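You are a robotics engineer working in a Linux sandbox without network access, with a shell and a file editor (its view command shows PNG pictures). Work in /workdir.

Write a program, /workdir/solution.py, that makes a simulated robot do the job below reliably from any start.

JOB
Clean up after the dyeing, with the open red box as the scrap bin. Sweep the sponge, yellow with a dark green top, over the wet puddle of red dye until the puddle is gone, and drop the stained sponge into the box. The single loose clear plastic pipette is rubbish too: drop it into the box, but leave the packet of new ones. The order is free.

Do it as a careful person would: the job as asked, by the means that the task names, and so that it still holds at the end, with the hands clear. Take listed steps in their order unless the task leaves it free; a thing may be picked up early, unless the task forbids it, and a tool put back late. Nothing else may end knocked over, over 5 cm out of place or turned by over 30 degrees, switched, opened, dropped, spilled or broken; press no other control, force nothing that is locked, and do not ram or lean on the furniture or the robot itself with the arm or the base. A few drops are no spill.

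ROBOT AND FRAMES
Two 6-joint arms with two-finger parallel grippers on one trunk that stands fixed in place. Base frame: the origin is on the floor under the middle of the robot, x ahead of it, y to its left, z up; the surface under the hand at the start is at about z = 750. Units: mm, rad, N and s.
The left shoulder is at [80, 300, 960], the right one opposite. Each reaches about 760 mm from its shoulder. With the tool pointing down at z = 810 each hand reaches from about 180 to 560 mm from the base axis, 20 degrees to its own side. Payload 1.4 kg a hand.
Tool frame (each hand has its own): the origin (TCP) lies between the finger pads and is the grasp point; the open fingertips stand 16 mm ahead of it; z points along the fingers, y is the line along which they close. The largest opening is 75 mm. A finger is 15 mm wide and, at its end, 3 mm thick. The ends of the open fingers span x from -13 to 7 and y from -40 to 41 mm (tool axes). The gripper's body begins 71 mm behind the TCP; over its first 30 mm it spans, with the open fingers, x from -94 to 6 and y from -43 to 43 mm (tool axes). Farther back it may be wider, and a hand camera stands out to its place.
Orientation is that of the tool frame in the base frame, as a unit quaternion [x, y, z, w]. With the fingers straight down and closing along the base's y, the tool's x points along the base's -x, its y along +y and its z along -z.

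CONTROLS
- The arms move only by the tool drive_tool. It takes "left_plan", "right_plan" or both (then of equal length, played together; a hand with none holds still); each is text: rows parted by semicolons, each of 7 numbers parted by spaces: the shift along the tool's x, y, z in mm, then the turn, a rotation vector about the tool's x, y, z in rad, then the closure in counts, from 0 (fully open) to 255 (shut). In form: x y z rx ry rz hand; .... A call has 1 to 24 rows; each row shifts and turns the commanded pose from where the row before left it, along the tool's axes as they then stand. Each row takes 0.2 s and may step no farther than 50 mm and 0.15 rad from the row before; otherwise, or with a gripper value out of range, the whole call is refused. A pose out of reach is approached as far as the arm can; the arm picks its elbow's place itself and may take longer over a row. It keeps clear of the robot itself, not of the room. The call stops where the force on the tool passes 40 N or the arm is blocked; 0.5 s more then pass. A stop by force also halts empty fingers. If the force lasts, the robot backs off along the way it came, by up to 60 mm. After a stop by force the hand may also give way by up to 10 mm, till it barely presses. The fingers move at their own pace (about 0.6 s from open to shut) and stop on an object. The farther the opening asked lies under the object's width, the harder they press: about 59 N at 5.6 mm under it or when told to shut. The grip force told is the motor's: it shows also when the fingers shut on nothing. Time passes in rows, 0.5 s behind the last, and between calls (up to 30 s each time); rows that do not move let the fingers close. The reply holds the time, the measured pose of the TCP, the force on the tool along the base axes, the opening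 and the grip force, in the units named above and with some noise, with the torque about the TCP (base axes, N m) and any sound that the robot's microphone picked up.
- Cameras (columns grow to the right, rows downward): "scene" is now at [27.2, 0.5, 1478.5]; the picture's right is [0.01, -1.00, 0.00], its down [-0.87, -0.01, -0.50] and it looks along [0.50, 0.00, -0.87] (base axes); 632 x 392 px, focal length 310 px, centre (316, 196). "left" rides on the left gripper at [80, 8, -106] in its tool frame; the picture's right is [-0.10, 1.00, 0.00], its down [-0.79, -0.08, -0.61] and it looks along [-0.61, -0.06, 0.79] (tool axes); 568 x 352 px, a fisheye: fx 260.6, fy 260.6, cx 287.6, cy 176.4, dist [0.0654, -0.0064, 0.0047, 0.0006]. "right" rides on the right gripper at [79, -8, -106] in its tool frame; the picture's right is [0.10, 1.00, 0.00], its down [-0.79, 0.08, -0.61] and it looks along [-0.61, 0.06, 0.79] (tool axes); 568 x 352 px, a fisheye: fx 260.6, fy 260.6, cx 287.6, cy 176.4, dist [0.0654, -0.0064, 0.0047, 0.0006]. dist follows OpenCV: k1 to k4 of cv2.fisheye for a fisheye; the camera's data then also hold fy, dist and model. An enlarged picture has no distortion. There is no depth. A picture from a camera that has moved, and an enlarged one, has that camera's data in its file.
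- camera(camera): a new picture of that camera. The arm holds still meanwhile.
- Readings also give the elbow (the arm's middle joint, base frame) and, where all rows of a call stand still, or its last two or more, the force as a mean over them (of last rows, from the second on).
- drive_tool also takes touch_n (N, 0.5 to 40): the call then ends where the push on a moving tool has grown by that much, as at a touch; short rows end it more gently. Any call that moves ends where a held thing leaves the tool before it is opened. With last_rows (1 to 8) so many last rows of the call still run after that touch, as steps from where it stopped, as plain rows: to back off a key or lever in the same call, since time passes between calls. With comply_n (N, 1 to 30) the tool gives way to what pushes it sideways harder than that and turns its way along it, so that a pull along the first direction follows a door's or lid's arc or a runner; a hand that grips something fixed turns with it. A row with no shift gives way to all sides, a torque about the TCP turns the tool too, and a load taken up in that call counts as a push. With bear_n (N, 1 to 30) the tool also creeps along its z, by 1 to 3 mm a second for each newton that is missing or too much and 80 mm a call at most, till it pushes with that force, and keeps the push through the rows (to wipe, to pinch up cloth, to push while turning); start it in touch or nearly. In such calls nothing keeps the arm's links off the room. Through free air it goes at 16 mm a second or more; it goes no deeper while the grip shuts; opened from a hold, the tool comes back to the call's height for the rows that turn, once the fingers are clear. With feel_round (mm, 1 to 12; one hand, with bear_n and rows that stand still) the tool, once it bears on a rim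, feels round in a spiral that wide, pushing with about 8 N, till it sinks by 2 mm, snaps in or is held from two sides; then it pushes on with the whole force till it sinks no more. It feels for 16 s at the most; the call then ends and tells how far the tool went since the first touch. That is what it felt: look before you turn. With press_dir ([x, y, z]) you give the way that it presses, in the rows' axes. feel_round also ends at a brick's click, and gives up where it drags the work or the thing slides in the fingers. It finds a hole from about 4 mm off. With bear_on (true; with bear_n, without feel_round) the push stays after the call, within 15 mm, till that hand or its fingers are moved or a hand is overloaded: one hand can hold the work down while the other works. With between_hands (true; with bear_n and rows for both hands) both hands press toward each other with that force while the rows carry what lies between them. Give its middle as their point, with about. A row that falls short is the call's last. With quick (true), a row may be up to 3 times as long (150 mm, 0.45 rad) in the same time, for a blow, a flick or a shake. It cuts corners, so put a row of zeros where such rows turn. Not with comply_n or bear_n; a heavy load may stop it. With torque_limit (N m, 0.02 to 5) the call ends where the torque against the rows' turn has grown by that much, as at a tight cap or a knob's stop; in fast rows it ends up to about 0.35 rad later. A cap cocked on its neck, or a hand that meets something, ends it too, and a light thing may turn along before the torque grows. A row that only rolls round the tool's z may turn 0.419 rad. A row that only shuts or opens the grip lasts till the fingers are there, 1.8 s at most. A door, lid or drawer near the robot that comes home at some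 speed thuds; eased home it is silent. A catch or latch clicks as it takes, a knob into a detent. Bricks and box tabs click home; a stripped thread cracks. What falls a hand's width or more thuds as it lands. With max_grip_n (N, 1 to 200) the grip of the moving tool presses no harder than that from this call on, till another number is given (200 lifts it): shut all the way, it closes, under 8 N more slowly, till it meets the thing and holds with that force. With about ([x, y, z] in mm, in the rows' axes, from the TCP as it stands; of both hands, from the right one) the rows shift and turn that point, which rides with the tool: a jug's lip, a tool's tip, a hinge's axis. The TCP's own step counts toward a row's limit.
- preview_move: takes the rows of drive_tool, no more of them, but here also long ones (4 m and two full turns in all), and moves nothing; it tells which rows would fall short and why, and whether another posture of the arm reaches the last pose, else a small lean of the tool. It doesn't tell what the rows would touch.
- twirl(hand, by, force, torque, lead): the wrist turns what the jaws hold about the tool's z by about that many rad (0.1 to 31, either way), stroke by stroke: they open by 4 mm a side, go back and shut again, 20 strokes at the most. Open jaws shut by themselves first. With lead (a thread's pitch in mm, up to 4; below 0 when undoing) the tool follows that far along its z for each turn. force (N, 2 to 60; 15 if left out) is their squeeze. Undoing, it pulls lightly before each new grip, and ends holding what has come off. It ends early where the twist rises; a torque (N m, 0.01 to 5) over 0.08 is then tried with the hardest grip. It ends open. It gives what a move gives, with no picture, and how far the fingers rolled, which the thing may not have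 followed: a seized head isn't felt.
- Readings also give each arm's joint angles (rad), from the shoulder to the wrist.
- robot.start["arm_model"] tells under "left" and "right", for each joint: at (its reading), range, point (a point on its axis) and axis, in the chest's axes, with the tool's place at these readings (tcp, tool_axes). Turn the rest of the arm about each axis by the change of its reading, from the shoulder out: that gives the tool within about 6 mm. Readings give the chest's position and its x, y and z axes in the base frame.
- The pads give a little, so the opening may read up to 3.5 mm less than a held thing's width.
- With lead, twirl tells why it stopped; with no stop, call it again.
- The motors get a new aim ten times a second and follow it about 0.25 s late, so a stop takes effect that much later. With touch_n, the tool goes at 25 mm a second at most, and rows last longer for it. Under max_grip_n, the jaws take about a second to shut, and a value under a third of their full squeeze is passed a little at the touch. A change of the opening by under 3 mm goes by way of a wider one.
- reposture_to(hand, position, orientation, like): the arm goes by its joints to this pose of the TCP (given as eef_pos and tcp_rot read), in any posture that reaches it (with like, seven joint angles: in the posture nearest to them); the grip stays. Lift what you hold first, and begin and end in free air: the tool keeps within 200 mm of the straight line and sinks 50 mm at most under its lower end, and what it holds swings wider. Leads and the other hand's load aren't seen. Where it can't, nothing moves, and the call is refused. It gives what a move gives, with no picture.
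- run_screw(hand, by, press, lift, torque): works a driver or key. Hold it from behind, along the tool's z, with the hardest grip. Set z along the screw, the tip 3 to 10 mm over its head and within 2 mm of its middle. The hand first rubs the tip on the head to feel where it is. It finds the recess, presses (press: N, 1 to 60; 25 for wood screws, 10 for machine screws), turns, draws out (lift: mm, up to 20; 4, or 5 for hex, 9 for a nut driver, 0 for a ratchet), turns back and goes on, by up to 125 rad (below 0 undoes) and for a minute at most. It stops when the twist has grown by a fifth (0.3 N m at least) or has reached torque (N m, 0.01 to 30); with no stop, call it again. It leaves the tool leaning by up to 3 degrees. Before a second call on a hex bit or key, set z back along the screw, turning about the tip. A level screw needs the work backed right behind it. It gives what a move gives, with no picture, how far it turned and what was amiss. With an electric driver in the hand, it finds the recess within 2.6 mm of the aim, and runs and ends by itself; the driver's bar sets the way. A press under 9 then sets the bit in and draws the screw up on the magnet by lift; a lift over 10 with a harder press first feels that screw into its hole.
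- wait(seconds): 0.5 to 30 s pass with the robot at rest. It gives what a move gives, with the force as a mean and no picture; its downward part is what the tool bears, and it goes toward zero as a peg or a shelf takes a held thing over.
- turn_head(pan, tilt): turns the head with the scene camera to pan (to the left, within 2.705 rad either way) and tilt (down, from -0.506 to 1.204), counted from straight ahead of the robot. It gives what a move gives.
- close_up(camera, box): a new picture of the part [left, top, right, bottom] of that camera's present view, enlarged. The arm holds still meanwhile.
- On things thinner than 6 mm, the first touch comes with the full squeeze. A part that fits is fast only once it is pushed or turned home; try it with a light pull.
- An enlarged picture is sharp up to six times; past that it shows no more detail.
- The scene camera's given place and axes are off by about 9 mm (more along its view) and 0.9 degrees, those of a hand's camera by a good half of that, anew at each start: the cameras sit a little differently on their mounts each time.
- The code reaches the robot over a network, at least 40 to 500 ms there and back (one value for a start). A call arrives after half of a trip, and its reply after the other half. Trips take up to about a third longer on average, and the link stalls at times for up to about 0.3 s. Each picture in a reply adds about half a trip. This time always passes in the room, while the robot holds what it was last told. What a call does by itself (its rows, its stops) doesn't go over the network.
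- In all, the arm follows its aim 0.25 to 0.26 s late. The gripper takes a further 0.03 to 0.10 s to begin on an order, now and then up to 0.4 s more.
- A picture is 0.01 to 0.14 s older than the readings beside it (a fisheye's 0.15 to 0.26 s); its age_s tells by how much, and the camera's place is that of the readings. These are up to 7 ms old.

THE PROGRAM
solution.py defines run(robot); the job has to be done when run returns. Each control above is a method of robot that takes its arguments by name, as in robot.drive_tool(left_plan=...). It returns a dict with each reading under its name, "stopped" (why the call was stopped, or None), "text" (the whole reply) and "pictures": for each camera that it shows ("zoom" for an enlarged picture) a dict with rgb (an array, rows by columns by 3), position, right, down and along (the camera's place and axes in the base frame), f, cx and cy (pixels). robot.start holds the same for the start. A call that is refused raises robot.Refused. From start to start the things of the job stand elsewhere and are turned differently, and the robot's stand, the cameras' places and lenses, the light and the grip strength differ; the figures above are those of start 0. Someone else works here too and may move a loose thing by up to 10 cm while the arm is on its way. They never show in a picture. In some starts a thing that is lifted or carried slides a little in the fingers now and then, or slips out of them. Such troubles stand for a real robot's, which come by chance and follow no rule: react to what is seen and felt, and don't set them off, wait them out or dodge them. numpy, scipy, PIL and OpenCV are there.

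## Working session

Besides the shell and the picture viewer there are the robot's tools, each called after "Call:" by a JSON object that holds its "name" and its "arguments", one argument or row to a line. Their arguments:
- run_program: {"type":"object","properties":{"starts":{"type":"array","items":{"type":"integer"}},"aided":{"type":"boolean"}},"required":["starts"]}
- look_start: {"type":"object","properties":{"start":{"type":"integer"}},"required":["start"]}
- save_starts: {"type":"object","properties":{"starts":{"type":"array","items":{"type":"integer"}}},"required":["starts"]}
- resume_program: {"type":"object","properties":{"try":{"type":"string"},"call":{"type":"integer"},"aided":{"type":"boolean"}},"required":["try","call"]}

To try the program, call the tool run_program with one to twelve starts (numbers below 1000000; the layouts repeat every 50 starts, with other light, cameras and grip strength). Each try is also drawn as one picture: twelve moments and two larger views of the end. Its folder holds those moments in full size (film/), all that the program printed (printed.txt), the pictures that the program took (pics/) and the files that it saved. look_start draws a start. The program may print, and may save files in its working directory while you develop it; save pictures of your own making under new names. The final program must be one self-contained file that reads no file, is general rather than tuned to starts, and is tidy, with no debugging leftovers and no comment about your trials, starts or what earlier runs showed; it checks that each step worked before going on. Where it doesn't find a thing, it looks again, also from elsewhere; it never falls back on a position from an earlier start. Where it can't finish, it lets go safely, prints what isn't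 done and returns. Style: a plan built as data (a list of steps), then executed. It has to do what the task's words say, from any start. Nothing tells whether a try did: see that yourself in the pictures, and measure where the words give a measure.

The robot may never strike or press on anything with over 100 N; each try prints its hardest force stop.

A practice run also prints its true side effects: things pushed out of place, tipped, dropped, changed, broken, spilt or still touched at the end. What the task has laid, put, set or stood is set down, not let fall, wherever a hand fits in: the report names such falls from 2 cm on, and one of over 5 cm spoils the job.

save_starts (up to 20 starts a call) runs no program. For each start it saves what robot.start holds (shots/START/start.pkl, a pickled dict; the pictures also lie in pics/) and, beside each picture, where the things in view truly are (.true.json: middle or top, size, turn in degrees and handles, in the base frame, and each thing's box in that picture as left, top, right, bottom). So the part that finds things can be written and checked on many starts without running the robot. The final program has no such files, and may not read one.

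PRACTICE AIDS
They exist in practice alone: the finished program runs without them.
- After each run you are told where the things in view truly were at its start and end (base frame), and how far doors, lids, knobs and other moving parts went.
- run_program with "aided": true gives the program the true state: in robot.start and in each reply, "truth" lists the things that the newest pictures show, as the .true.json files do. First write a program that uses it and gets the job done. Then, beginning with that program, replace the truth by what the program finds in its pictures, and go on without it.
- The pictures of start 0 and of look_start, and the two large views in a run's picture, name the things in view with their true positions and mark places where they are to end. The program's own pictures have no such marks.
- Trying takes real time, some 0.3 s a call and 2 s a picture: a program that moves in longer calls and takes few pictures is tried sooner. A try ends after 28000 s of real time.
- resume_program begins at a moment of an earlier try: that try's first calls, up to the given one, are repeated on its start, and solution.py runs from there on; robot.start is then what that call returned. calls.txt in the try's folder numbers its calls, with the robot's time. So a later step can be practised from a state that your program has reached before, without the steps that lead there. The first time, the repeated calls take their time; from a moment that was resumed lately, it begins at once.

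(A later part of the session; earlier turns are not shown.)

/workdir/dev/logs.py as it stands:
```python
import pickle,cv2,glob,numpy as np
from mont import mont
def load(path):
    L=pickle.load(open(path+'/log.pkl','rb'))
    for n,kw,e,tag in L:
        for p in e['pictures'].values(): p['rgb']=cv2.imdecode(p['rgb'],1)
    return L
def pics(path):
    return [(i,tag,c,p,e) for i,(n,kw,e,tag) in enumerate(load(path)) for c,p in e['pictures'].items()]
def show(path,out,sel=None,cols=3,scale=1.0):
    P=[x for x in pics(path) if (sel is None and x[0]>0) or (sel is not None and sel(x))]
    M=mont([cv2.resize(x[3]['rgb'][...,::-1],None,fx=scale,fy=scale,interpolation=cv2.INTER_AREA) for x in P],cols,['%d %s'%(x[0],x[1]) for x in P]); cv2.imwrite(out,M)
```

Call:
{"name": "run_program", "arguments": {
  "starts": [150,151,152,153,156,158,159,161,162,163,165,166],
  "aided": true
}}

```text
start 150: the program ran to its end; ended at 272 s after 151 calls; force stops 0; side effects: none; picture: runs/028_start150/film.png
truly, at the start (base frame, mm): sponge middle [357.0, 10.0, 766.0]; gift box middle [591.0, -107.0, 798.0], turned 106.0 degrees; pipette middle [494.0, 262.0, 758.0], turned 33.0 degrees; place mat middle [477.0, 299.0, 751.0], turned -90.0 degrees; square glass middle [510.0, 351.0, 780.0], turned -93.0 degrees; wooden wick holder middle [498.0, 285.0, 752.0], turned 38.0 degrees; spice mould middle [425.0, 425.0, 760.0], turned -90.0 degrees; melting pot middle [488.0, 168.0, 773.0], turned -89.0 degrees; paper cup middle [542.0, 439.0, 796.0], turned 108.0 degrees; long candle wick middle [582.0, 334.0, 757.0], turned -85.0 degrees; fragrance bottle cap middle [567.0, 504.0, 806.0], turned -98.0 degrees; fragrance bottle middle [567.0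, 504.0, 780.0], turned -98.0 degrees; short candle wick middle [680.0, -305.0, 756.0], turned 6.0 degrees; short candle wick middle [680.0, -280.0, 756.0], turned 3.0 degrees; short candle wick middle [680.0, -254.0, 756.0], turned 0.0 degrees; taper candle middle [713.0, 247.0, 962.0], turned -90.0 degrees
truly, at the end (base frame, mm): sponge middle [580.0, -89.0, 794.0]; gift box middle [591.0, -107.0, 799.0], turned 106.0 degrees; pipette middle [612.0, -101.0, 792.0], turned -43.0 degrees; spice mould middle [425.0, 425.0, 760.0], turned -91.0 degrees; square glass middle [509.0, 351.0, 780.0], turned -93.0 degrees; paper cup middle [542.0, 439.0, 796.0], turned 108.0 degrees; place mat middle [477.0, 300.0, 751.0], turned -90.0 degrees; fragrance bottle cap middle [567.0, 504.0, 806.0], turned -98.0 degrees; wooden wick holder middle [498.0, 285.0, 752.0], turned 38.0 degrees; fragrance bottle middle [567.0, 504.0, 780.0], turned -98.0 degrees; paper towel middle [421.0, 694.0, 751.0], its own corners [[312.0, 583.0, 754.0], [528.0, 581.0, 753.0], [530.0, 806.0, 757.0], [314.0, 808.0, 754.0]], 100% lying open; paper towel middle [431.0, 705.0, 750.0], its own corners [[371.0, 562.0, 750.0], [577.0, 652.0, 750.0], [491.0, 849.0, 752.0], [285.0, 759.0, 748.0]], 100% lying open; long candle wick middle [582.0, 334.0, 757.0], turned -85.0 degrees; melting pot middle [488.0, 170.0, 773.0], turned -89.0 degrees; candle tin middle [650.0, -480.0, 773.0], turned -90.0 degrees; candle tin middle [645.0, -570.0, 773.0], turned -90.0 degrees
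find the box: done
drop the pipette into the box: done
move the hands clear: done
wipe up the puddle: done
drop the sponge into the box: done
move the hands clear: done

start 151: the program ran to its end; ended at 271 s after 155 calls; force stops 0; side effects: none; picture: runs/028_start151/film.png
truly, at the start (base frame, mm): sponge middle [453.0, -155.0, 766.0]; gift box middle [641.0, -118.0, 798.0], turned 111.0 degrees; pipette middle [544.0, 162.0, 758.0], turned 33.0 degrees; spice mould middle [475.0, 325.0, 760.0], turned -90.0 degrees; square glass middle [560.0, 251.0, 780.0], turned -93.0 degrees; place mat middle [527.0, 199.0, 751.0], turned -90.0 degrees; paper cup middle [592.0, 339.0, 796.0], turned 108.0 degrees; wooden wick holder middle [548.0, 185.0, 752.0], turned 38.0 degrees; long candle wick middle [632.0, 234.0, 757.0], turned -85.0 degrees; melting pot middle [538.0, 68.0, 773.0], turned -89.0 degrees; paper towel middle [471.0, 594.0, 751.0], its own corners [[362.0, 483.0, 754.0], [578.0, 481.0, 753.0], [580.0, 706.0, 757.0], [364.0, 708.0, 754.0]], 100% lying open; paper towel middle [481.0, 605.0, 750.0], its own corners [[421.0, 462.0, 750.0], [627.0, 552.0, 750.0], [541.0, 749.0, 752.0], [335.0, 659.0, 748.0]], 100% lying open; short candle wick middle [730.0, -354.0, 756.0], turned 0.0 degrees; short candle wick middle [730.0, -380.0, 756.0], turned 3.0 degrees; short candle wick middle [730.0, -405.0, 756.0], turned 6.0 degrees; leaf mould middle [758.0, 315.0, 755.0], turned -50.0 degrees
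truly, at the end (base frame, mm): sponge middle [646.0, -131.0, 776.0]; gift box middle [641.0, -118.0, 798.0], turned 111.0 degrees; pipette middle [652.0, -115.0, 761.0], turned -29.0 degrees; spice mould middle [476.0, 321.0, 760.0], turned -90.0 degrees; paper towel middle [471.0, 594.0, 751.0], its own corners [[362.0, 483.0, 754.0], [578.0, 481.0, 753.0], [580.0, 706.0, 757.0], [364.0, 708.0, 754.0]], 100% lying open; paper towel middle [481.0, 605.0, 750.0], its own corners [[421.0, 462.0, 750.0], [627.0, 552.0, 750.0], [541.0, 749.0, 752.0], [335.0, 659.0, 748.0]], 100% lying open; paper cup middle [593.0, 335.0, 796.0], turned 108.0 degrees; fragrance bottle cap middle [618.0, 400.0, 806.0], turned -98.0 degrees; fragrance bottle middle [618.0, 400.0, 780.0], turned -98.0 degrees; square glass middle [561.0, 248.0, 780.0], turned -92.0 degrees; place mat middle [529.0, 195.0, 751.0], turned -90.0 degrees; wooden wick holder middle [550.0, 181.0, 752.0], turned 39.0 degrees; long candle wick middle [634.0, 231.0, 757.0], turned -84.0 degrees
find the box: done
drop the pipette into the box: done
move the hands clear: done
wipe up the puddle: done
drop the sponge into the box: done
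move the hands clear: done

start 152: the program ran to its end; ended at 392 s after 203 calls; force stops 0; side effects: none; picture: runs/028_start152/film.png
truly, at the start (base frame, mm): sponge middle [356.0, -169.0, 766.0]; gift box middle [580.0, -186.0, 798.0], turned -166.0 degrees; pipette middle [494.0, 162.0, 758.0], turned 33.0 degrees; spice mould middle [425.0, 325.0, 760.0], turned -90.0 degrees; square glass middle [510.0, 251.0, 780.0], turned -93.0 degrees; paper cup middle [542.0, 339.0, 796.0], turned 108.0 degrees; place mat middle [477.0, 199.0, 751.0], turned -90.0 degrees; wooden wick holder middle [498.0, 185.0, 752.0], turned 38.0 degrees; long candle wick middle [582.0, 234.0, 757.0], turned -85.0 degrees; melting pot middle [488.0, 68.0, 773.0], turned -89.0 degrees; short candle wick middle [680.0, -354.0, 756.0], turned 0.0 degrees; short candle wick middle [680.0, -380.0, 756.0], turned 3.0 degrees; paper towel middle [421.0, 594.0, 751.0], its own corners [[312.0, 483.0, 754.0], [528.0, 481.0, 753.0], [530.0, 706.0, 757.0], [314.0, 708.0, 754.0]], 100% lying open; paper towel middle [431.0, 605.0, 750.0], its own corners [[371.0, 462.0, 750.0], [577.0, 552.0, 750.0], [491.0, 749.0, 752.0], [285.0, 659.0, 748.0]], 100% lying open; leaf mould middle [708.0, 315.0, 755.0], turned -50.0 degrees; christmas mould middle [704.0, 367.0, 778.0], turned -104.0 degrees
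truly, at the end (base frame, mm): sponge middle [586.0, -200.0, 778.0]; gift box middle [580.0, -186.0, 798.0], turned -166.0 degrees; pipette middle [585.0, -193.0, 761.0], turned -28.0 degrees; spice mould middle [426.0, 321.0, 760.0], turned -90.0 degrees; paper towel middle [421.0, 594.0, 751.0], its own corners [[312.0, 483.0, 754.0], [528.0, 481.0, 753.0], [530.0, 706.0, 757.0], [314.0, 708.0, 754.0]], 100% lying open; paper towel middle [431.0, 605.0, 750.0], its own corners [[371.0, 462.0, 750.0], [577.0, 552.0, 750.0], [491.0, 749.0, 752.0], [285.0, 659.0, 748.0]], 100% lying open; paper cup middle [543.0, 335.0, 796.0], turned 108.0 degrees; fragrance bottle cap middle [568.0, 400.0, 806.0], turned -98.0 degrees; fragrance bottle middle [568.0, 400.0, 780.0], turned -98.0 degrees; square glass middle [511.0, 247.0, 780.0], turned -92.0 degrees; place mat middle [479.0, 195.0, 751.0], turned -90.0 degrees; wooden wick holder middle [504.0, 188.0, 752.0], turned 27.0 degrees; long candle wick middle [584.0, 230.0, 757.0], turned -85.0 degrees; candle tin middle [650.0, -580.0, 773.0], turned -90.0 degrees; short candle wick middle [680.0, -405.0, 756.0], turned 6.0 degrees; short candle wick middle [680.0, -380.0, 756.0], turned 3.0 degrees
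find the box: done
drop the pipette into the box: the pipette is not where it was
drop the pipette into the box: the pipette is not where it was
drop the pipette into the box: the pipette is not where it was
drop the pipette into the box: done
move the hands clear: done
wipe up the puddle: done
drop the sponge into the box: done
move the hands clear: done

start 153: the program ran to its end; ended at 245 s after 123 calls; force stops 0; side effects: none; picture: runs/028_start153/film.png
truly, at the start (base frame, mm): sponge middle [408.0, -168.0, 766.0]; gift box middle [627.0, -136.0, 798.0], turned 99.0 degrees; pipette middle [494.0, 162.0, 758.0], turned 33.0 degrees; spice mould middle [425.0, 325.0, 760.0], turned -90.0 degrees; square glass middle [510.0, 251.0, 780.0], turned -93.0 degrees; paper cup middle [542.0, 339.0, 796.0], turned 108.0 degrees; place mat middle [477.0, 199.0, 751.0], turned -90.0 degrees; wooden wick holder middle [498.0, 185.0, 752.0], turned 38.0 degrees; long candle wick middle [582.0, 234.0, 757.0], turned -85.0 degrees; melting pot middle [488.0, 68.0, 773.0], turned -89.0 degrees; short candle wick middle [680.0, -354.0, 756.0], turned 0.0 degrees; short candle wick middle [680.0, -380.0, 756.0], turned 3.0 degrees; short candle wick middle [680.0, -405.0, 756.0], turned 6.0 degrees; paper towel middle [421.0, 594.0, 751.0], its own corners [[312.0, 483.0, 754.0], [528.0, 481.0, 753.0], [530.0, 706.0, 757.0], [314.0, 708.0, 754.0]], 100% lying open; paper towel middle [431.0, 605.0, 750.0], its own corners [[371.0, 462.0, 750.0], [577.0, 552.0, 750.0], [491.0, 749.0, 752.0], [285.0, 659.0, 748.0]], 100% lying open; leaf mould middle [708.0, 315.0, 755.0], turned -50.0 degrees
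truly, at the end (base frame, mm): sponge middle [619.0, -134.0, 779.0]; gift box middle [627.0, -136.0, 798.0], turned 99.0 degrees; pipette middle [633.0, -133.0, 761.0], turned -38.0 degrees; spice mould middle [426.0, 322.0, 760.0], turned -90.0 degrees; paper towel middle [421.0, 594.0, 751.0], its own corners [[312.0, 483.0, 754.0], [528.0, 481.0, 753.0], [530.0, 706.0, 757.0], [314.0, 708.0, 754.0]], 100% lying open; paper towel middle [431.0, 605.0, 750.0], its own corners [[371.0, 462.0, 750.0], [577.0, 552.0, 750.0], [491.0, 749.0, 752.0], [285.0, 659.0, 748.0]], 100% lying open; paper cup middle [542.0, 336.0, 796.0], turned 108.0 degrees; fragrance bottle cap middle [567.0, 401.0, 806.0], turned -98.0 degrees; fragrance bottle middle [567.0, 401.0, 780.0], turned -98.0 degrees; square glass middle [511.0, 248.0, 780.0], turned -92.0 degrees; place mat middle [479.0, 196.0, 751.0], turned -90.0 degrees; wooden wick holder middle [500.0, 182.0, 752.0], turned 39.0 degrees; long candle wick middle [583.0, 232.0, 757.0], turned -84.0 degrees; short candle wick middle [680.0, -405.0, 756.0], turned 6.0 degrees; candle tin middle [650.0, -580.0, 773.0], turned -90.0 degrees; short candle wick middle [680.0, -380.0, 756.0], turned 3.0 degrees
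find the box: done
drop the pipette into the box: done
move the hands clear: done
wipe up the puddle: done
drop the sponge into the box: done
move the hands clear: done

start 156: the program ran to its end; ended at 267 s after 124 calls; force stops 0; side effects: none; picture: runs/028_start156/film.png
truly, at the start (base frame, mm): sponge middle [366.0, -113.0, 766.0]; gift box middle [557.0, -53.0, 798.0], turned 93.0 degrees; pipette middle [494.0, 212.0, 758.0], turned 33.0 degrees; spice mould middle [425.0, 375.0, 760.0], turned -90.0 degrees; square glass middle [510.0, 301.0, 780.0], turned -93.0 degrees; place mat middle [477.0, 249.0, 751.0], turned -90.0 degrees; wooden wick holder middle [498.0, 235.0, 752.0], turned 38.0 degrees; paper cup middle [542.0, 389.0, 796.0], turned 108.0 degrees; long candle wick middle [582.0, 284.0, 757.0], turned -85.0 degrees; melting pot middle [488.0, 118.0, 773.0], turned -89.0 degrees; short candle wick middle [680.0, -304.0, 756.0], turned 0.0 degrees; short candle wick middle [680.0, -330.0, 756.0], turned 3.0 degrees; short candle wick middle [680.0, -355.0, 756.0], turned 6.0 degrees; taper candle middle [713.0, 197.0, 962.0], turned -90.0 degrees; wooden wick holder middle [690.0, -415.0, 751.0], turned -2.0 degrees; leaf mould middle [708.0, 365.0, 755.0], turned -50.0 degrees
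truly, at the end (base frame, mm): sponge middle [550.0, -63.0, 777.0]; gift box middle [557.0, -53.0, 798.0], turned 93.0 degrees; pipette middle [562.0, -59.0, 761.0], turned -42.0 degrees; spice mould middle [425.0, 374.0, 760.0], turned -90.0 degrees; paper cup middle [542.0, 388.0, 796.0], turned 108.0 degrees; paper towel middle [421.0, 644.0, 751.0], its own corners [[312.0, 533.0, 754.0], [528.0, 531.0, 753.0], [530.0, 756.0, 757.0], [314.0, 758.0, 754.0]], 100% lying open; fragrance bottle cap middle [567.0, 453.0, 806.0], turned -98.0 degrees; paper towel middle [431.0, 655.0, 750.0], its own corners [[371.0, 512.0, 750.0], [577.0, 602.0, 750.0], [491.0, 799.0, 752.0], [285.0, 709.0, 748.0]], 100% lying open; square glass middle [510.0, 300.0, 780.0], turned -92.0 degrees; fragrance bottle middle [567.0, 453.0, 780.0], turned -98.0 degrees; place mat middle [477.0, 249.0, 751.0], turned -90.0 degrees; wooden wick holder middle [499.0, 234.0, 752.0], turned 38.0 degrees; long candle wick middle [582.0, 284.0, 757.0], turned -85.0 degrees; candle tin middle [650.0, -530.0, 773.0], turned -90.0 degrees; melting pot middle [489.0, 119.0, 773.0], turned -89.0 degrees; short candle wick middle [680.0, -355.0, 756.0], turned 6.0 degrees
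find the box: done
drop the pipette into the box: done
move the hands clear: done
wipe up the puddle: done
drop the sponge into the box: done
move the hands clear: done

start 158: the program ran to its end; ended at 304 s after 161 calls; force stops 0; side effects: none; picture: runs/028_start158/film.png
truly, at the start (base frame, mm): sponge middle [407.0, -23.0, 766.0]; gift box middle [677.0, -97.0, 798.0], turned -10.0 degrees; pipette middle [544.0, 212.0, 758.0], turned 33.0 degrees; spice mould middle [475.0, 375.0, 760.0], turned -90.0 degrees; place mat middle [527.0, 249.0, 751.0], turned -90.0 degrees; square glass middle [560.0, 301.0, 780.0], turned -93.0 degrees; wooden wick holder middle [548.0, 235.0, 752.0], turned 38.0 degrees; paper cup middle [592.0, 389.0, 796.0], turned 108.0 degrees; melting pot middle [538.0, 118.0, 773.0], turned -89.0 degrees; long candle wick middle [632.0, 284.0, 757.0], turned -85.0 degrees; short candle wick middle [730.0, -304.0, 756.0], turned 0.0 degrees; short candle wick middle [730.0, -330.0, 756.0], turned 3.0 degrees; short candle wick middle [730.0, -355.0, 756.0], turned 6.0 degrees; paper towel middle [471.0, 644.0, 751.0], its own corners [[362.0, 533.0, 754.0], [578.0, 531.0, 753.0], [580.0, 756.0, 757.0], [364.0, 758.0, 754.0]], 100% lying open; wooden wick holder middle [740.0, -415.0, 751.0], turned -2.0 degrees; taper candle middle [763.0, 197.0, 962.0], turned -90.0 degrees
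truly, at the end (base frame, mm): sponge middle [680.0, -90.0, 778.0]; gift box middle [677.0, -97.0, 798.0], turned -10.0 degrees; pipette middle [677.0, -106.0, 761.0], turned -52.0 degrees; spice mould middle [476.0, 371.0, 760.0], turned -90.0 degrees; paper towel middle [471.0, 644.0, 751.0], its own corners [[362.0, 533.0, 754.0], [578.0, 531.0, 753.0], [580.0, 756.0, 757.0], [364.0, 758.0, 754.0]], 100% lying open; paper towel middle [481.0, 655.0, 750.0], its own corners [[421.0, 512.0, 750.0], [627.0, 602.0, 750.0], [541.0, 799.0, 752.0], [335.0, 709.0, 748.0]], 100% lying open; paper cup middle [593.0, 385.0, 796.0], turned 108.0 degrees; square glass middle [561.0, 297.0, 780.0], turned -92.0 degrees; fragrance bottle cap middle [618.0, 450.0, 806.0], turned -98.0 degrees; place mat middle [530.0, 245.0, 751.0], turned -90.0 degrees; fragrance bottle middle [618.0, 450.0, 780.0], turned -98.0 degrees; wooden wick holder middle [551.0, 231.0, 752.0], turned 39.0 degrees; long candle wick middle [634.0, 281.0, 757.0], turned -84.0 degrees
find the box: done
drop the pipette into the box: done
move the hands clear: done
wipe up the puddle: done
drop the sponge into the box: done
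move the hands clear: done

start 159: the program ran to its end; ended at 399 s after 227 calls; force stops 0; side effects: none; picture: runs/028_start159/film.png
truly, at the start (base frame, mm): sponge middle [460.0, -115.0, 766.0]; gift box middle [749.0, -130.0, 798.0], turned 144.0 degrees; pipette middle [594.0, 212.0, 758.0], turned 33.0 degrees; spice mould middle [525.0, 375.0, 760.0], turned -90.0 degrees; place mat middle [577.0, 249.0, 751.0], turned -90.0 degrees; square glass middle [610.0, 301.0, 780.0], turned -93.0 degrees; wooden wick holder middle [598.0, 235.0, 752.0], turned 38.0 degrees; paper cup middle [642.0, 389.0, 796.0], turned 108.0 degrees; melting pot middle [588.0, 118.0, 773.0], turned -89.0 degrees; long candle wick middle [682.0, 284.0, 757.0], turned -85.0 degrees; short candle wick middle [780.0, -304.0, 756.0], turned 0.0 degrees; short candle wick middle [780.0, -330.0, 756.0], turned 3.0 degrees; paper towel middle [521.0, 644.0, 751.0], its own corners [[412.0, 533.0, 754.0], [628.0, 531.0, 753.0], [630.0, 756.0, 757.0], [414.0, 758.0, 754.0]], 100% lying open; short candle wick middle [780.0, -355.0, 756.0], turned 6.0 degrees; paper towel middle [531.0, 655.0, 750.0], its own corners [[471.0, 512.0, 750.0], [677.0, 602.0, 750.0], [591.0, 799.0, 752.0], [385.0, 709.0, 748.0]], 100% lying open; wooden wick holder middle [790.0, -415.0, 751.0], turned -2.0 degrees
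truly, at the end (base frame, mm): sponge middle [756.0, -125.0, 777.0]; gift box middle [750.0, -129.0, 798.0], turned 144.0 degrees; pipette middle [745.0, -139.0, 760.0], turned 2.0 degrees; spice mould middle [525.0, 374.0, 760.0], turned -90.0 degrees; paper towel middle [521.0, 644.0, 751.0], its own corners [[412.0, 533.0, 754.0], [628.0, 531.0, 753.0], [630.0, 756.0, 757.0], [414.0, 758.0, 754.0]], 100% lying open; paper towel middle [531.0, 655.0, 750.0], its own corners [[471.0, 512.0, 750.0], [677.0, 602.0, 750.0], [591.0, 799.0, 752.0], [385.0, 709.0, 748.0]], 100% lying open; paper cup middle [642.0, 388.0, 796.0], turned 108.0 degrees; square glass middle [610.0, 300.0, 780.0], turned -92.0 degrees; place mat middle [579.0, 248.0, 751.0], turned -90.0 degrees; fragrance bottle cap middle [667.0, 453.0, 806.0], turned -98.0 degrees; fragrance bottle middle [667.0, 453.0, 780.0], turned -98.0 degrees; wooden wick holder middle [600.0, 234.0, 752.0], turned 39.0 degrees
find the box: done
drop the pipette into the box: the pipette is not where it was
drop the pipette into the box: the pipette is not where it was
drop the pipette into the box: done
move the hands clear: done
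wipe up the puddle: done
drop the sponge into the box: done
move the hands clear: done

start 161: the program ran to its end; ended at 284 s after 155 calls; force stops 0; side effects: none; picture: runs/028_start161/film.png
truly, at the start (base frame, mm): sponge middle [447.0, -38.0, 766.0]; gift box middle [635.0, -81.0, 798.0], turned 13.0 degrees; pipette middle [544.0, 262.0, 758.0], turned 33.0 degrees; place mat middle [527.0, 299.0, 751.0], turned -90.0 degrees; spice mould middle [475.0, 425.0, 760.0], turned -90.0 degrees; wooden wick holder middle [548.0, 285.0, 752.0], turned 38.0 degrees; square glass middle [560.0, 351.0, 780.0], turned -93.0 degrees; melting pot middle [538.0, 168.0, 773.0], turned -89.0 degrees; paper cup middle [592.0, 439.0, 796.0], turned 108.0 degrees; long candle wick middle [632.0, 334.0, 757.0], turned -85.0 degrees; fragrance bottle cap middle [617.0, 504.0, 806.0], turned -98.0 degrees; fragrance bottle middle [617.0, 504.0, 780.0], turned -98.0 degrees; short candle wick middle [730.0, -305.0, 756.0], turned 6.0 degrees; short candle wick middle [730.0, -280.0, 756.0], turned 3.0 degrees; short candle wick middle [730.0, -254.0, 756.0], turned 0.0 degrees; candle tin middle [700.0, -480.0, 773.0], turned -90.0 degrees
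truly, at the end (base frame, mm): sponge middle [625.0, -85.0, 797.0]; gift box middle [635.0, -81.0, 798.0], turned 13.0 degrees; pipette middle [663.0, -93.0, 806.0], turned -39.0 degrees; spice mould middle [475.0, 426.0, 760.0], turned -91.0 degrees; square glass middle [559.0, 351.0, 780.0], turned -93.0 degrees; place mat middle [527.0, 300.0, 751.0], turned -90.0 degrees; paper cup middle [592.0, 439.0, 796.0], turned 108.0 degrees; wooden wick holder middle [548.0, 285.0, 752.0], turned 38.0 degrees; paper towel middle [471.0, 694.0, 751.0], its own corners [[362.0, 583.0, 754.0], [578.0, 581.0, 753.0], [580.0, 806.0, 757.0], [364.0, 808.0, 754.0]], 100% lying open; fragrance bottle cap middle [617.0, 504.0, 806.0], turned -98.0 degrees; paper towel middle [481.0, 705.0, 750.0], its own corners [[421.0, 562.0, 750.0], [627.0, 652.0, 750.0], [541.0, 849.0, 752.0], [335.0, 759.0, 748.0]], 100% lying open; fragrance bottle middle [617.0, 504.0, 780.0], turned -98.0 degrees; long candle wick middle [632.0, 334.0, 757.0], turned -85.0 degrees; melting pot middle [538.0, 170.0, 773.0], turned -89.0 degrees
find the box: done
drop the pipette into the box: done
move the hands clear: done
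wipe up the puddle: done
drop the sponge into the box: done
move the hands clear: done

start 162: the program ran to its end; ended at 330 s after 185 calls; force stops 0; side effects: none; picture: runs/028_start162/film.png
truly, at the start (base frame, mm): sponge middle [535.0, -144.0, 766.0]; gift box middle [734.0, -212.0, 798.0], turned -164.0 degrees; pipette middle [594.0, 162.0, 758.0], turned 33.0 degrees; spice mould middle [525.0, 325.0, 760.0], turned -90.0 degrees; square glass middle [610.0, 251.0, 780.0], turned -93.0 degrees; place mat middle [577.0, 199.0, 751.0], turned -90.0 degrees; paper cup middle [642.0, 339.0, 796.0], turned 108.0 degrees; wooden wick holder middle [598.0, 185.0, 752.0], turned 38.0 degrees; fragrance bottle cap middle [667.0, 404.0, 806.0], turned -98.0 degrees; fragrance bottle middle [667.0, 404.0, 780.0], turned -98.0 degrees; long candle wick middle [682.0, 234.0, 757.0], turned -85.0 degrees; melting pot middle [588.0, 68.0, 773.0], turned -89.0 degrees; paper towel middle [521.0, 594.0, 751.0], its own corners [[412.0, 483.0, 754.0], [628.0, 481.0, 753.0], [630.0, 706.0, 757.0], [414.0, 708.0, 754.0]], 100% lying open; paper towel middle [531.0, 605.0, 750.0], its own corners [[471.0, 462.0, 750.0], [677.0, 552.0, 750.0], [591.0, 749.0, 752.0], [385.0, 659.0, 748.0]], 100% lying open; short candle wick middle [780.0, -354.0, 756.0], turned 0.0 degrees; short candle wick middle [780.0, -380.0, 756.0], turned 3.0 degrees
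truly, at the end (base frame, mm): sponge middle [745.0, -229.0, 777.0]; gift box middle [734.0, -212.0, 799.0], turned -164.0 degrees; pipette middle [738.0, -220.0, 761.0], turned -26.0 degrees; spice mould middle [526.0, 324.0, 760.0], turned -90.0 degrees; paper towel middle [521.0, 594.0, 751.0], its own corners [[412.0, 483.0, 754.0], [628.0, 481.0, 753.0], [630.0, 706.0, 757.0], [414.0, 708.0, 754.0]], 100% lying open; paper towel middle [531.0, 605.0, 750.0], its own corners [[471.0, 462.0, 750.0], [677.0, 552.0, 750.0], [591.0, 749.0, 752.0], [385.0, 659.0, 748.0]], 100% lying open; paper cup middle [643.0, 338.0, 796.0], turned 108.0 degrees; fragrance bottle cap middle [668.0, 403.0, 806.0], turned -98.0 degrees; square glass middle [611.0, 250.0, 780.0], turned -92.0 degrees; fragrance bottle middle [668.0, 403.0, 780.0], turned -98.0 degrees; place mat middle [579.0, 198.0, 751.0], turned -90.0 degrees
find the box: done
drop the pipette into the box: done
move the hands clear: done
wipe up the puddle: done
drop the sponge into the box: done
move the hands clear: done

start 163: the program ran to its end; ended at 378 s after 178 calls; force stops 0; side effects: none; picture: runs/028_start163/film.png
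truly, at the start (base frame, mm): sponge middle [512.0, -36.0, 766.0]; gift box middle [730.0, -37.0, 798.0], turned 105.0 degrees; pipette middle [594.0, 262.0, 758.0], turned 33.0 degrees; spice mould middle [525.0, 425.0, 760.0], turned -90.0 degrees; place mat middle [577.0, 299.0, 751.0], turned -90.0 degrees; wooden wick holder middle [598.0, 285.0, 752.0], turned 38.0 degrees; square glass middle [610.0, 351.0, 780.0], turned -93.0 degrees; melting pot middle [588.0, 168.0, 773.0], turned -89.0 degrees; paper cup middle [642.0, 439.0, 796.0], turned 108.0 degrees; long candle wick middle [682.0, 334.0, 757.0], turned -85.0 degrees; short candle wick middle [780.0, -305.0, 756.0], turned 6.0 degrees; short candle wick middle [780.0, -280.0, 756.0], turned 3.0 degrees; short candle wick middle [780.0, -254.0, 756.0], turned 0.0 degrees; candle tin middle [750.0, -480.0, 773.0], turned -90.0 degrees; wooden wick holder middle [790.0, -365.0, 751.0], turned -2.0 degrees; taper candle middle [813.0, 247.0, 962.0], turned -90.0 degrees
truly, at the end (base frame, mm): sponge middle [731.0, -18.0, 777.0]; gift box middle [730.0, -37.0, 798.0], turned 105.0 degrees; pipette middle [734.0, -40.0, 761.0], turned -28.0 degrees; spice mould middle [527.0, 422.0, 760.0], turned -90.0 degrees; place mat middle [580.0, 296.0, 751.0], turned -90.0 degrees; square glass middle [612.0, 347.0, 780.0], turned -92.0 degrees; paper cup middle [644.0, 436.0, 796.0], turned 108.0 degrees; paper towel middle [521.0, 694.0, 751.0], its own corners [[412.0, 583.0, 754.0], [628.0, 581.0, 753.0], [630.0, 806.0, 757.0], [414.0, 808.0, 754.0]], 100% lying open; wooden wick holder middle [601.0, 282.0, 752.0], turned 38.0 degrees; paper towel middle [531.0, 705.0, 750.0], its own corners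 [[471.0, 562.0, 750.0], [677.0, 652.0, 750.0], [591.0, 849.0, 752.0], [385.0, 759.0, 748.0]], 100% lying open; fragrance bottle cap middle [669.0, 501.0, 806.0], turned -98.0 degrees; fragrance bottle middle [669.0, 501.0, 780.0], turned -98.0 degrees
find the box: done
drop the pipette into the box: the pipette is not where it was
drop the pipette into the box: done
move the hands clear: done
wipe up the puddle: done
drop the sponge into the box: done
move the hands clear: done

start 165: the program ran to its end; ended at 321 s after 181 calls; force stops 0; side effects: none; picture: runs/028_start165/film.png
truly, at the start (base frame, mm): sponge middle [387.0, -63.0, 766.0]; gift box middle [565.0, -71.0, 798.0], turned -98.0 degrees; pipette middle [494.0, 212.0, 758.0], turned 33.0 degrees; spice mould middle [425.0, 375.0, 760.0], turned -90.0 degrees; square glass middle [510.0, 301.0, 780.0], turned -93.0 degrees; place mat middle [477.0, 249.0, 751.0], turned -90.0 degrees; wooden wick holder middle [498.0, 235.0, 752.0], turned 38.0 degrees; paper cup middle [542.0, 389.0, 796.0], turned 108.0 degrees; long candle wick middle [582.0, 284.0, 757.0], turned -85.0 degrees; melting pot middle [488.0, 118.0, 773.0], turned -89.0 degrees; short candle wick middle [680.0, -304.0, 756.0], turned 0.0 degrees; short candle wick middle [680.0, -330.0, 756.0], turned 3.0 degrees; short candle wick middle [680.0, -355.0, 756.0], turned 6.0 degrees; taper candle middle [713.0, 197.0, 962.0], turned -90.0 degrees; leaf mould middle [708.0, 365.0, 755.0], turned -50.0 degrees; candlestick middle [713.0, 197.0, 818.0], turned -60.0 degrees
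truly, at the end (base frame, mm): sponge middle [568.0, -51.0, 779.0]; gift box middle [565.0, -71.0, 798.0], turned -97.0 degrees; pipette middle [571.0, -73.0, 761.0], turned -53.0 degrees; spice mould middle [429.0, 372.0, 760.0], turned -91.0 degrees; paper cup middle [546.0, 386.0, 796.0], turned 108.0 degrees; paper towel middle [421.0, 644.0, 751.0], its own corners [[312.0, 533.0, 754.0], [528.0, 531.0, 753.0], [530.0, 756.0, 757.0], [314.0, 758.0, 754.0]], 100% lying open; square glass middle [513.0, 298.0, 780.0], turned -93.0 degrees; fragrance bottle cap middle [571.0, 452.0, 806.0], turned -98.0 degrees; paper towel middle [431.0, 655.0, 750.0], its own corners [[371.0, 512.0, 750.0], [577.0, 602.0, 750.0], [491.0, 799.0, 752.0], [285.0, 709.0, 748.0]], 100% lying open; fragrance bottle middle [571.0, 452.0, 780.0], turned -98.0 degrees; place mat middle [481.0, 246.0, 751.0], turned -90.0 degrees; wooden wick holder middle [505.0, 235.0, 752.0], turned 36.0 degrees; long candle wick middle [586.0, 281.0, 757.0], turned -85.0 degrees; candle tin middle [650.0, -530.0, 773.0], turned -90.0 degrees; melting pot middle [492.0, 116.0, 773.0], turned -89.0 degrees; short candle wick middle [680.0, -355.0, 756.0], turned 6.0 degrees
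find the box: done
drop the pipette into the box: the pipette is not where it was
drop the pipette into the box: done
move the hands clear: done
wipe up the puddle: done
drop the sponge into the box: done
move the hands clear: done

start 166: the program ran to its end; ended at 425 s after 231 calls; force stops 0; side effects: none; picture: runs/028_start166/film.png
truly, at the start (base frame, mm): sponge middle [416.0, -47.0, 766.0]; gift box middle [707.0, -107.0, 798.0], turned 105.0 degrees; pipette middle [544.0, 212.0, 758.0], turned 33.0 degrees; spice mould middle [475.0, 375.0, 760.0], turned -90.0 degrees; place mat middle [527.0, 249.0, 751.0], turned -90.0 degrees; square glass middle [560.0, 301.0, 780.0], turned -93.0 degrees; wooden wick holder middle [548.0, 235.0, 752.0], turned 38.0 degrees; paper cup middle [592.0, 389.0, 796.0], turned 108.0 degrees; melting pot middle [538.0, 118.0, 773.0], turned -89.0 degrees; long candle wick middle [632.0, 284.0, 757.0], turned -85.0 degrees; short candle wick middle [730.0, -304.0, 756.0], turned 0.0 degrees; short candle wick middle [730.0, -330.0, 756.0], turned 3.0 degrees; short candle wick middle [730.0, -355.0, 756.0], turned 6.0 degrees; paper towel middle [471.0, 644.0, 751.0], its own corners [[362.0, 533.0, 754.0], [578.0, 531.0, 753.0], [580.0, 756.0, 757.0], [364.0, 758.0, 754.0]], 100% lying open; wooden wick holder middle [740.0, -415.0, 751.0], turned -2.0 degrees; taper candle middle [763.0, 197.0, 962.0], turned -90.0 degrees
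truly, at the end (base frame, mm): sponge middle [717.0, -96.0, 777.0]; gift box middle [707.0, -107.0, 798.0], turned 105.0 degrees; pipette middle [708.0, -99.0, 761.0], turned 57.0 degrees; spice mould middle [479.0, 372.0, 760.0], turned -90.0 degrees; paper towel middle [471.0, 644.0, 751.0], its own corners [[362.0, 533.0, 754.0], [578.0, 531.0, 753.0], [580.0, 756.0, 757.0], [364.0, 758.0, 754.0]], 100% lying open; paper towel middle [481.0, 655.0, 750.0], its own corners [[421.0, 512.0, 750.0], [627.0, 602.0, 750.0], [541.0, 799.0, 752.0], [335.0, 709.0, 748.0]], 100% lying open; paper cup middle [596.0, 385.0, 796.0], turned 108.0 degrees; square glass middle [564.0, 298.0, 780.0], turned -92.0 degrees; fragrance bottle cap middle [621.0, 451.0, 806.0], turned -98.0 degrees; place mat middle [532.0, 246.0, 751.0], turned -90.0 degrees; fragrance bottle middle [621.0, 451.0, 780.0], turned -98.0 degrees; wooden wick holder middle [553.0, 232.0, 752.0], turned 38.0 degrees; long candle wick middle [637.0, 281.0, 757.0], turned -85.0 degrees
find the box: done
drop the pipette into the box: the pipette is not where it was
drop the pipette into the box: done
move the hands clear: done
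wipe up the puddle: done
drop the sponge into the box: done
move the hands clear: done
```

```bash
cd /workdir/dev && python ev.py 028; cut -c1-150 ../runs/028_start152/trace.txt | head -70
```

```text
028_start150 stain 0.037 0.022 0.021 | gaps 33 41 30 | 23:pip[ 5 -8  1]@grip | swings 0 relay 0
028_start151 stain 0.023 0.016 0.015 | gaps 32 26 26 | | swings 0 relay 0
028_start152 stain 0.033 0.034 | gaps 30 25 24 | 17:pip[ 16 -26   0]@straddle 84:pip[-8 19  0]@pick_pip | the pipette is not where it was the pipette is not where it was the pipette is not where it was swings 1 relay 0
028_start153 stain 0.020 0.022 | gaps 33 30 30 | | swings 0 relay 0
028_start156 stain 0.016 0.014 | gaps 33 31 31 | | swings 0 relay 0
028_start158 stain 0.032 0.017 0.017 | gaps 30 26 24 | | swings 0 relay 0
028_start159 stain 0.055 0.010 0.011 | gaps 33 28 27 | 18:pip[ 17 -26   0]@straddle 58:pip[10 -7  2]@grip 96:pip[ 3 10 -1]@grip 221:pip[-9 -8  0]@drop_in_ | the pipette is not where it was the pipette is not where it was swings 0 relay 1
028_start161 stain 0.044 0.026 0.026 | gaps 34 28 27 | 28:pip[  8 -11   3]@grip | swings 0 relay 0
028_start162 stain 0.052 0.010 0.011 | gaps 29 26 25 | 54:pip[ 2 -7  0]@grip | swings 0 relay 1
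028_start163 stain 0.014 0.016 | gaps 31 26 26 | 25:pip[ 17 -24   0]@straddle 49:pip[-22  22   0]@pick_pip | the pipette is not where it was swings 1 relay 0
028_start165 stain 0.022 0.015 | gaps 31 27 27 | 17:pip[ 13 -27   0]@straddle 49:pip[-10  24   1]@pick_pip 72:pip[ 1 -8  2]@grip | the pipette is not where it was swings 1 relay 0
028_start166 stain 0.035 0.012 0.013 | gaps 30 26 26 | 18:pip[ 15 -26   0]@straddle 46:pip[-10  14   0]@pick_pip | the pipette is not where it was swings 1 relay 1
5 t5 camera_shift [-1.5 -2.5  5.2]
8 t9 camera_shift [ 1.6 -2.5  1.9]
9 t9 find_box [ 578.9 -197.8  798.5] yaw 14 s 0.874 
9 t9 PRINT find the box: done
10 t9 find_box [ 578.9 -197.8  798.5] yaw 14 s 0.875 
11 t9 find_pot [523.8  57.8 750. ] yaw 1 s 0.585 
11 t9 find_pipette [495.9 151.1 756.3] yaw 33 s 0.887 
12 t9 find_pipette [496.2 151.3 756.3] yaw 33 s 0.942 
12 t9 plan_drop [ 537. -174.  867.] ypr[-31.  55.  -2.] cost 0 along 0
12 t9 plan_drop [ 538. -170.  872.] ypr[-33.  59.   1.] cost 0 along 0
12 t9 TAKER left [444. 119. 767.] ypr[33.  6. -3.] cost 15 along -58
15 t31 find_pipette [489.8 166.  756.3] yaw 34 s 0.823 
21 t38 find_pipette [512.6 135.8 756.3] yaw 30 s 0.525 
21 t38 PRINT drop the pipette into the box: the pipette is not where it was
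25 t46 find_box [ 572.6 -182.8  798.5] yaw 14 s 0.873 
26 t46 find_pot [517.   71.6 750. ] yaw 0 s 0.621 
26 t46 find_pipette [505.  139.6 756.3] yaw 33 s 0.719 
27 t46 find_pipette [505.  139.6 756.3] yaw 33 s 0.786 
27 t46 plan_drop [ 529. -153.  872.] ypr[-31.  59.   1.] cost 0 along 0
27 t46 TAKER left [539. 164. 767.] ypr[33.  3. -6.] cost 48 along 45
31 t67 find_pipette [503.3 131.7 756.3] yaw 36 s 0.578 
38 t75 find_pipette [516.6 139.1 756.3] yaw 35 s 0.576 
38 t75 PRINT drop the pipette into the box: the pipette is not where it was
42 t83 find_box [ 570.8 -190.9  798.5] yaw 14 s 0.874 
43 t83 find_pot [515.2  63.6 750. ] yaw 0 s 0.604 
43 t83 find_pipette [502.9 131.4 756.3] yaw 33 s 0.728 
44 t83 find_pipette [502.9 131.7 756.3] yaw 33 s 0.782 
44 t83 plan_drop [ 532. -242.  898.] ypr[ 74.  -9. -21.] cost 0 along 0
44 t83 TAKER left [537. 156. 767.] ypr[33.  3. -6.] cost 47 along 45
49 t104 find_pipette [503.7 133.4 756.3] yaw 35 s 0.547 
55 t111 find_pipette [517.2 140.5 756.3] yaw 35 s 0.577 
55 t111 PRINT drop the pipette into the box: the pipette is not where it was
59 t119 find_box [ 571.5 -189.4  798.5] yaw 14 s 0.871 
60 t119 find_pot [516.4  65.6 750. ] yaw 1 s 0.625 
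60 t119 find_pipette [504.  133.1 756.3] yaw 33 s 0.731 
61 t119 find_pipette [504.  133.5 756.3] yaw 33 s 0.786 
61 t119 plan_drop [ 533. -241.  898.] ypr[ 75.  -9. -21.] cost 0 along 0
61 t119 TAKER left [538. 158. 767.] ypr[33.  3. -6.] cost 49 along 45
66 t138 find_pipette [501.2 131.9 756.3] yaw 35 s 0.602 
70 t143 find_pipette [513.1 139.  756.3] yaw 35 s 0.616 
73 t146 find_pipette [505.5 132.2 756.3] yaw 35 s 0.592 
76 t149 find_pipette [505.3 130.4 756.3] yaw 35 s 0.573 
82 t161 plan_swing -0.5
84 t163 SWUNG at [544. 159. 768.] gap 5.5
90 t173 find_box [ 572.9 -192.5  798.5] yaw 14 s 0.875 
91 t173 find_pot [518.9  60.6 750. ] yaw 0 s 0.589 
91 t173 find_pipette [499.6 149.1 756.3] yaw 5 s 0.744 
92 t173 find_pipette [500.4 149.2 756.3] yaw 5 s 0.827 
92 t173 plan_drop [ 539. -170.  867.] ypr[-39.  55.  -7.] cost 0 along 0
92 t173 plan_drop [ 535. -249.  890.] ypr[ 73.   1. -22.] cost 0 along 0
92 t173 TAKER left [439. 144. 767.] ypr[5. 6. 0.] cost 5 along -58
96 t190 find_pipette [500.4 159.5 756.3] yaw 7 s 0.776 
100 t198 find_pipette [504.3 160.3 756.3] yaw 7 s 0.839 
103 t204 GRIP left [443. 153. 767.] ypr[ 7.  6. -0.] cost 8 along -58 at [440. 152. 767.]
104 t206    gap 11.7
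104 t206 plan_swing 0.0
106 t209 plan_drop [ 543. -157.  866.] ypr[-45.  55. -13.] cost 0 along 0
109 t214 find_box [ 577.6 -182.5  798.5] yaw 13 s 0.828 
110 t216 LET GO pipette at [ 545. -158.  868.] gap 11.7 planned pts [ 585. -187.  907.]
112 t216    truth pipette [579.0, -189.0, 917.0] gift box [580.0, -186.0, 798.0]
119 t228 find_box [ 576.7 -181.1  798.5] yaw 14 s 0.876 
120 t228 find_pot [522.8  68.1 750. ] yaw 0 s 0.610 
120 t228 find_pipette None
121 t228 find_pot [523.6  68.1 750. ] yaw 0 s 0.611 
121 t228 find_pipette None
122 t228 find_pot None
122 t228 find_pipette None
122 t228 PRINT drop the pipette into the box: done
122 t228 PRINT move the hands clear: done
123 t228 find_puddle [ 434.5 -274.5  750. ] yaw 0 s 1228.000 34.0
```

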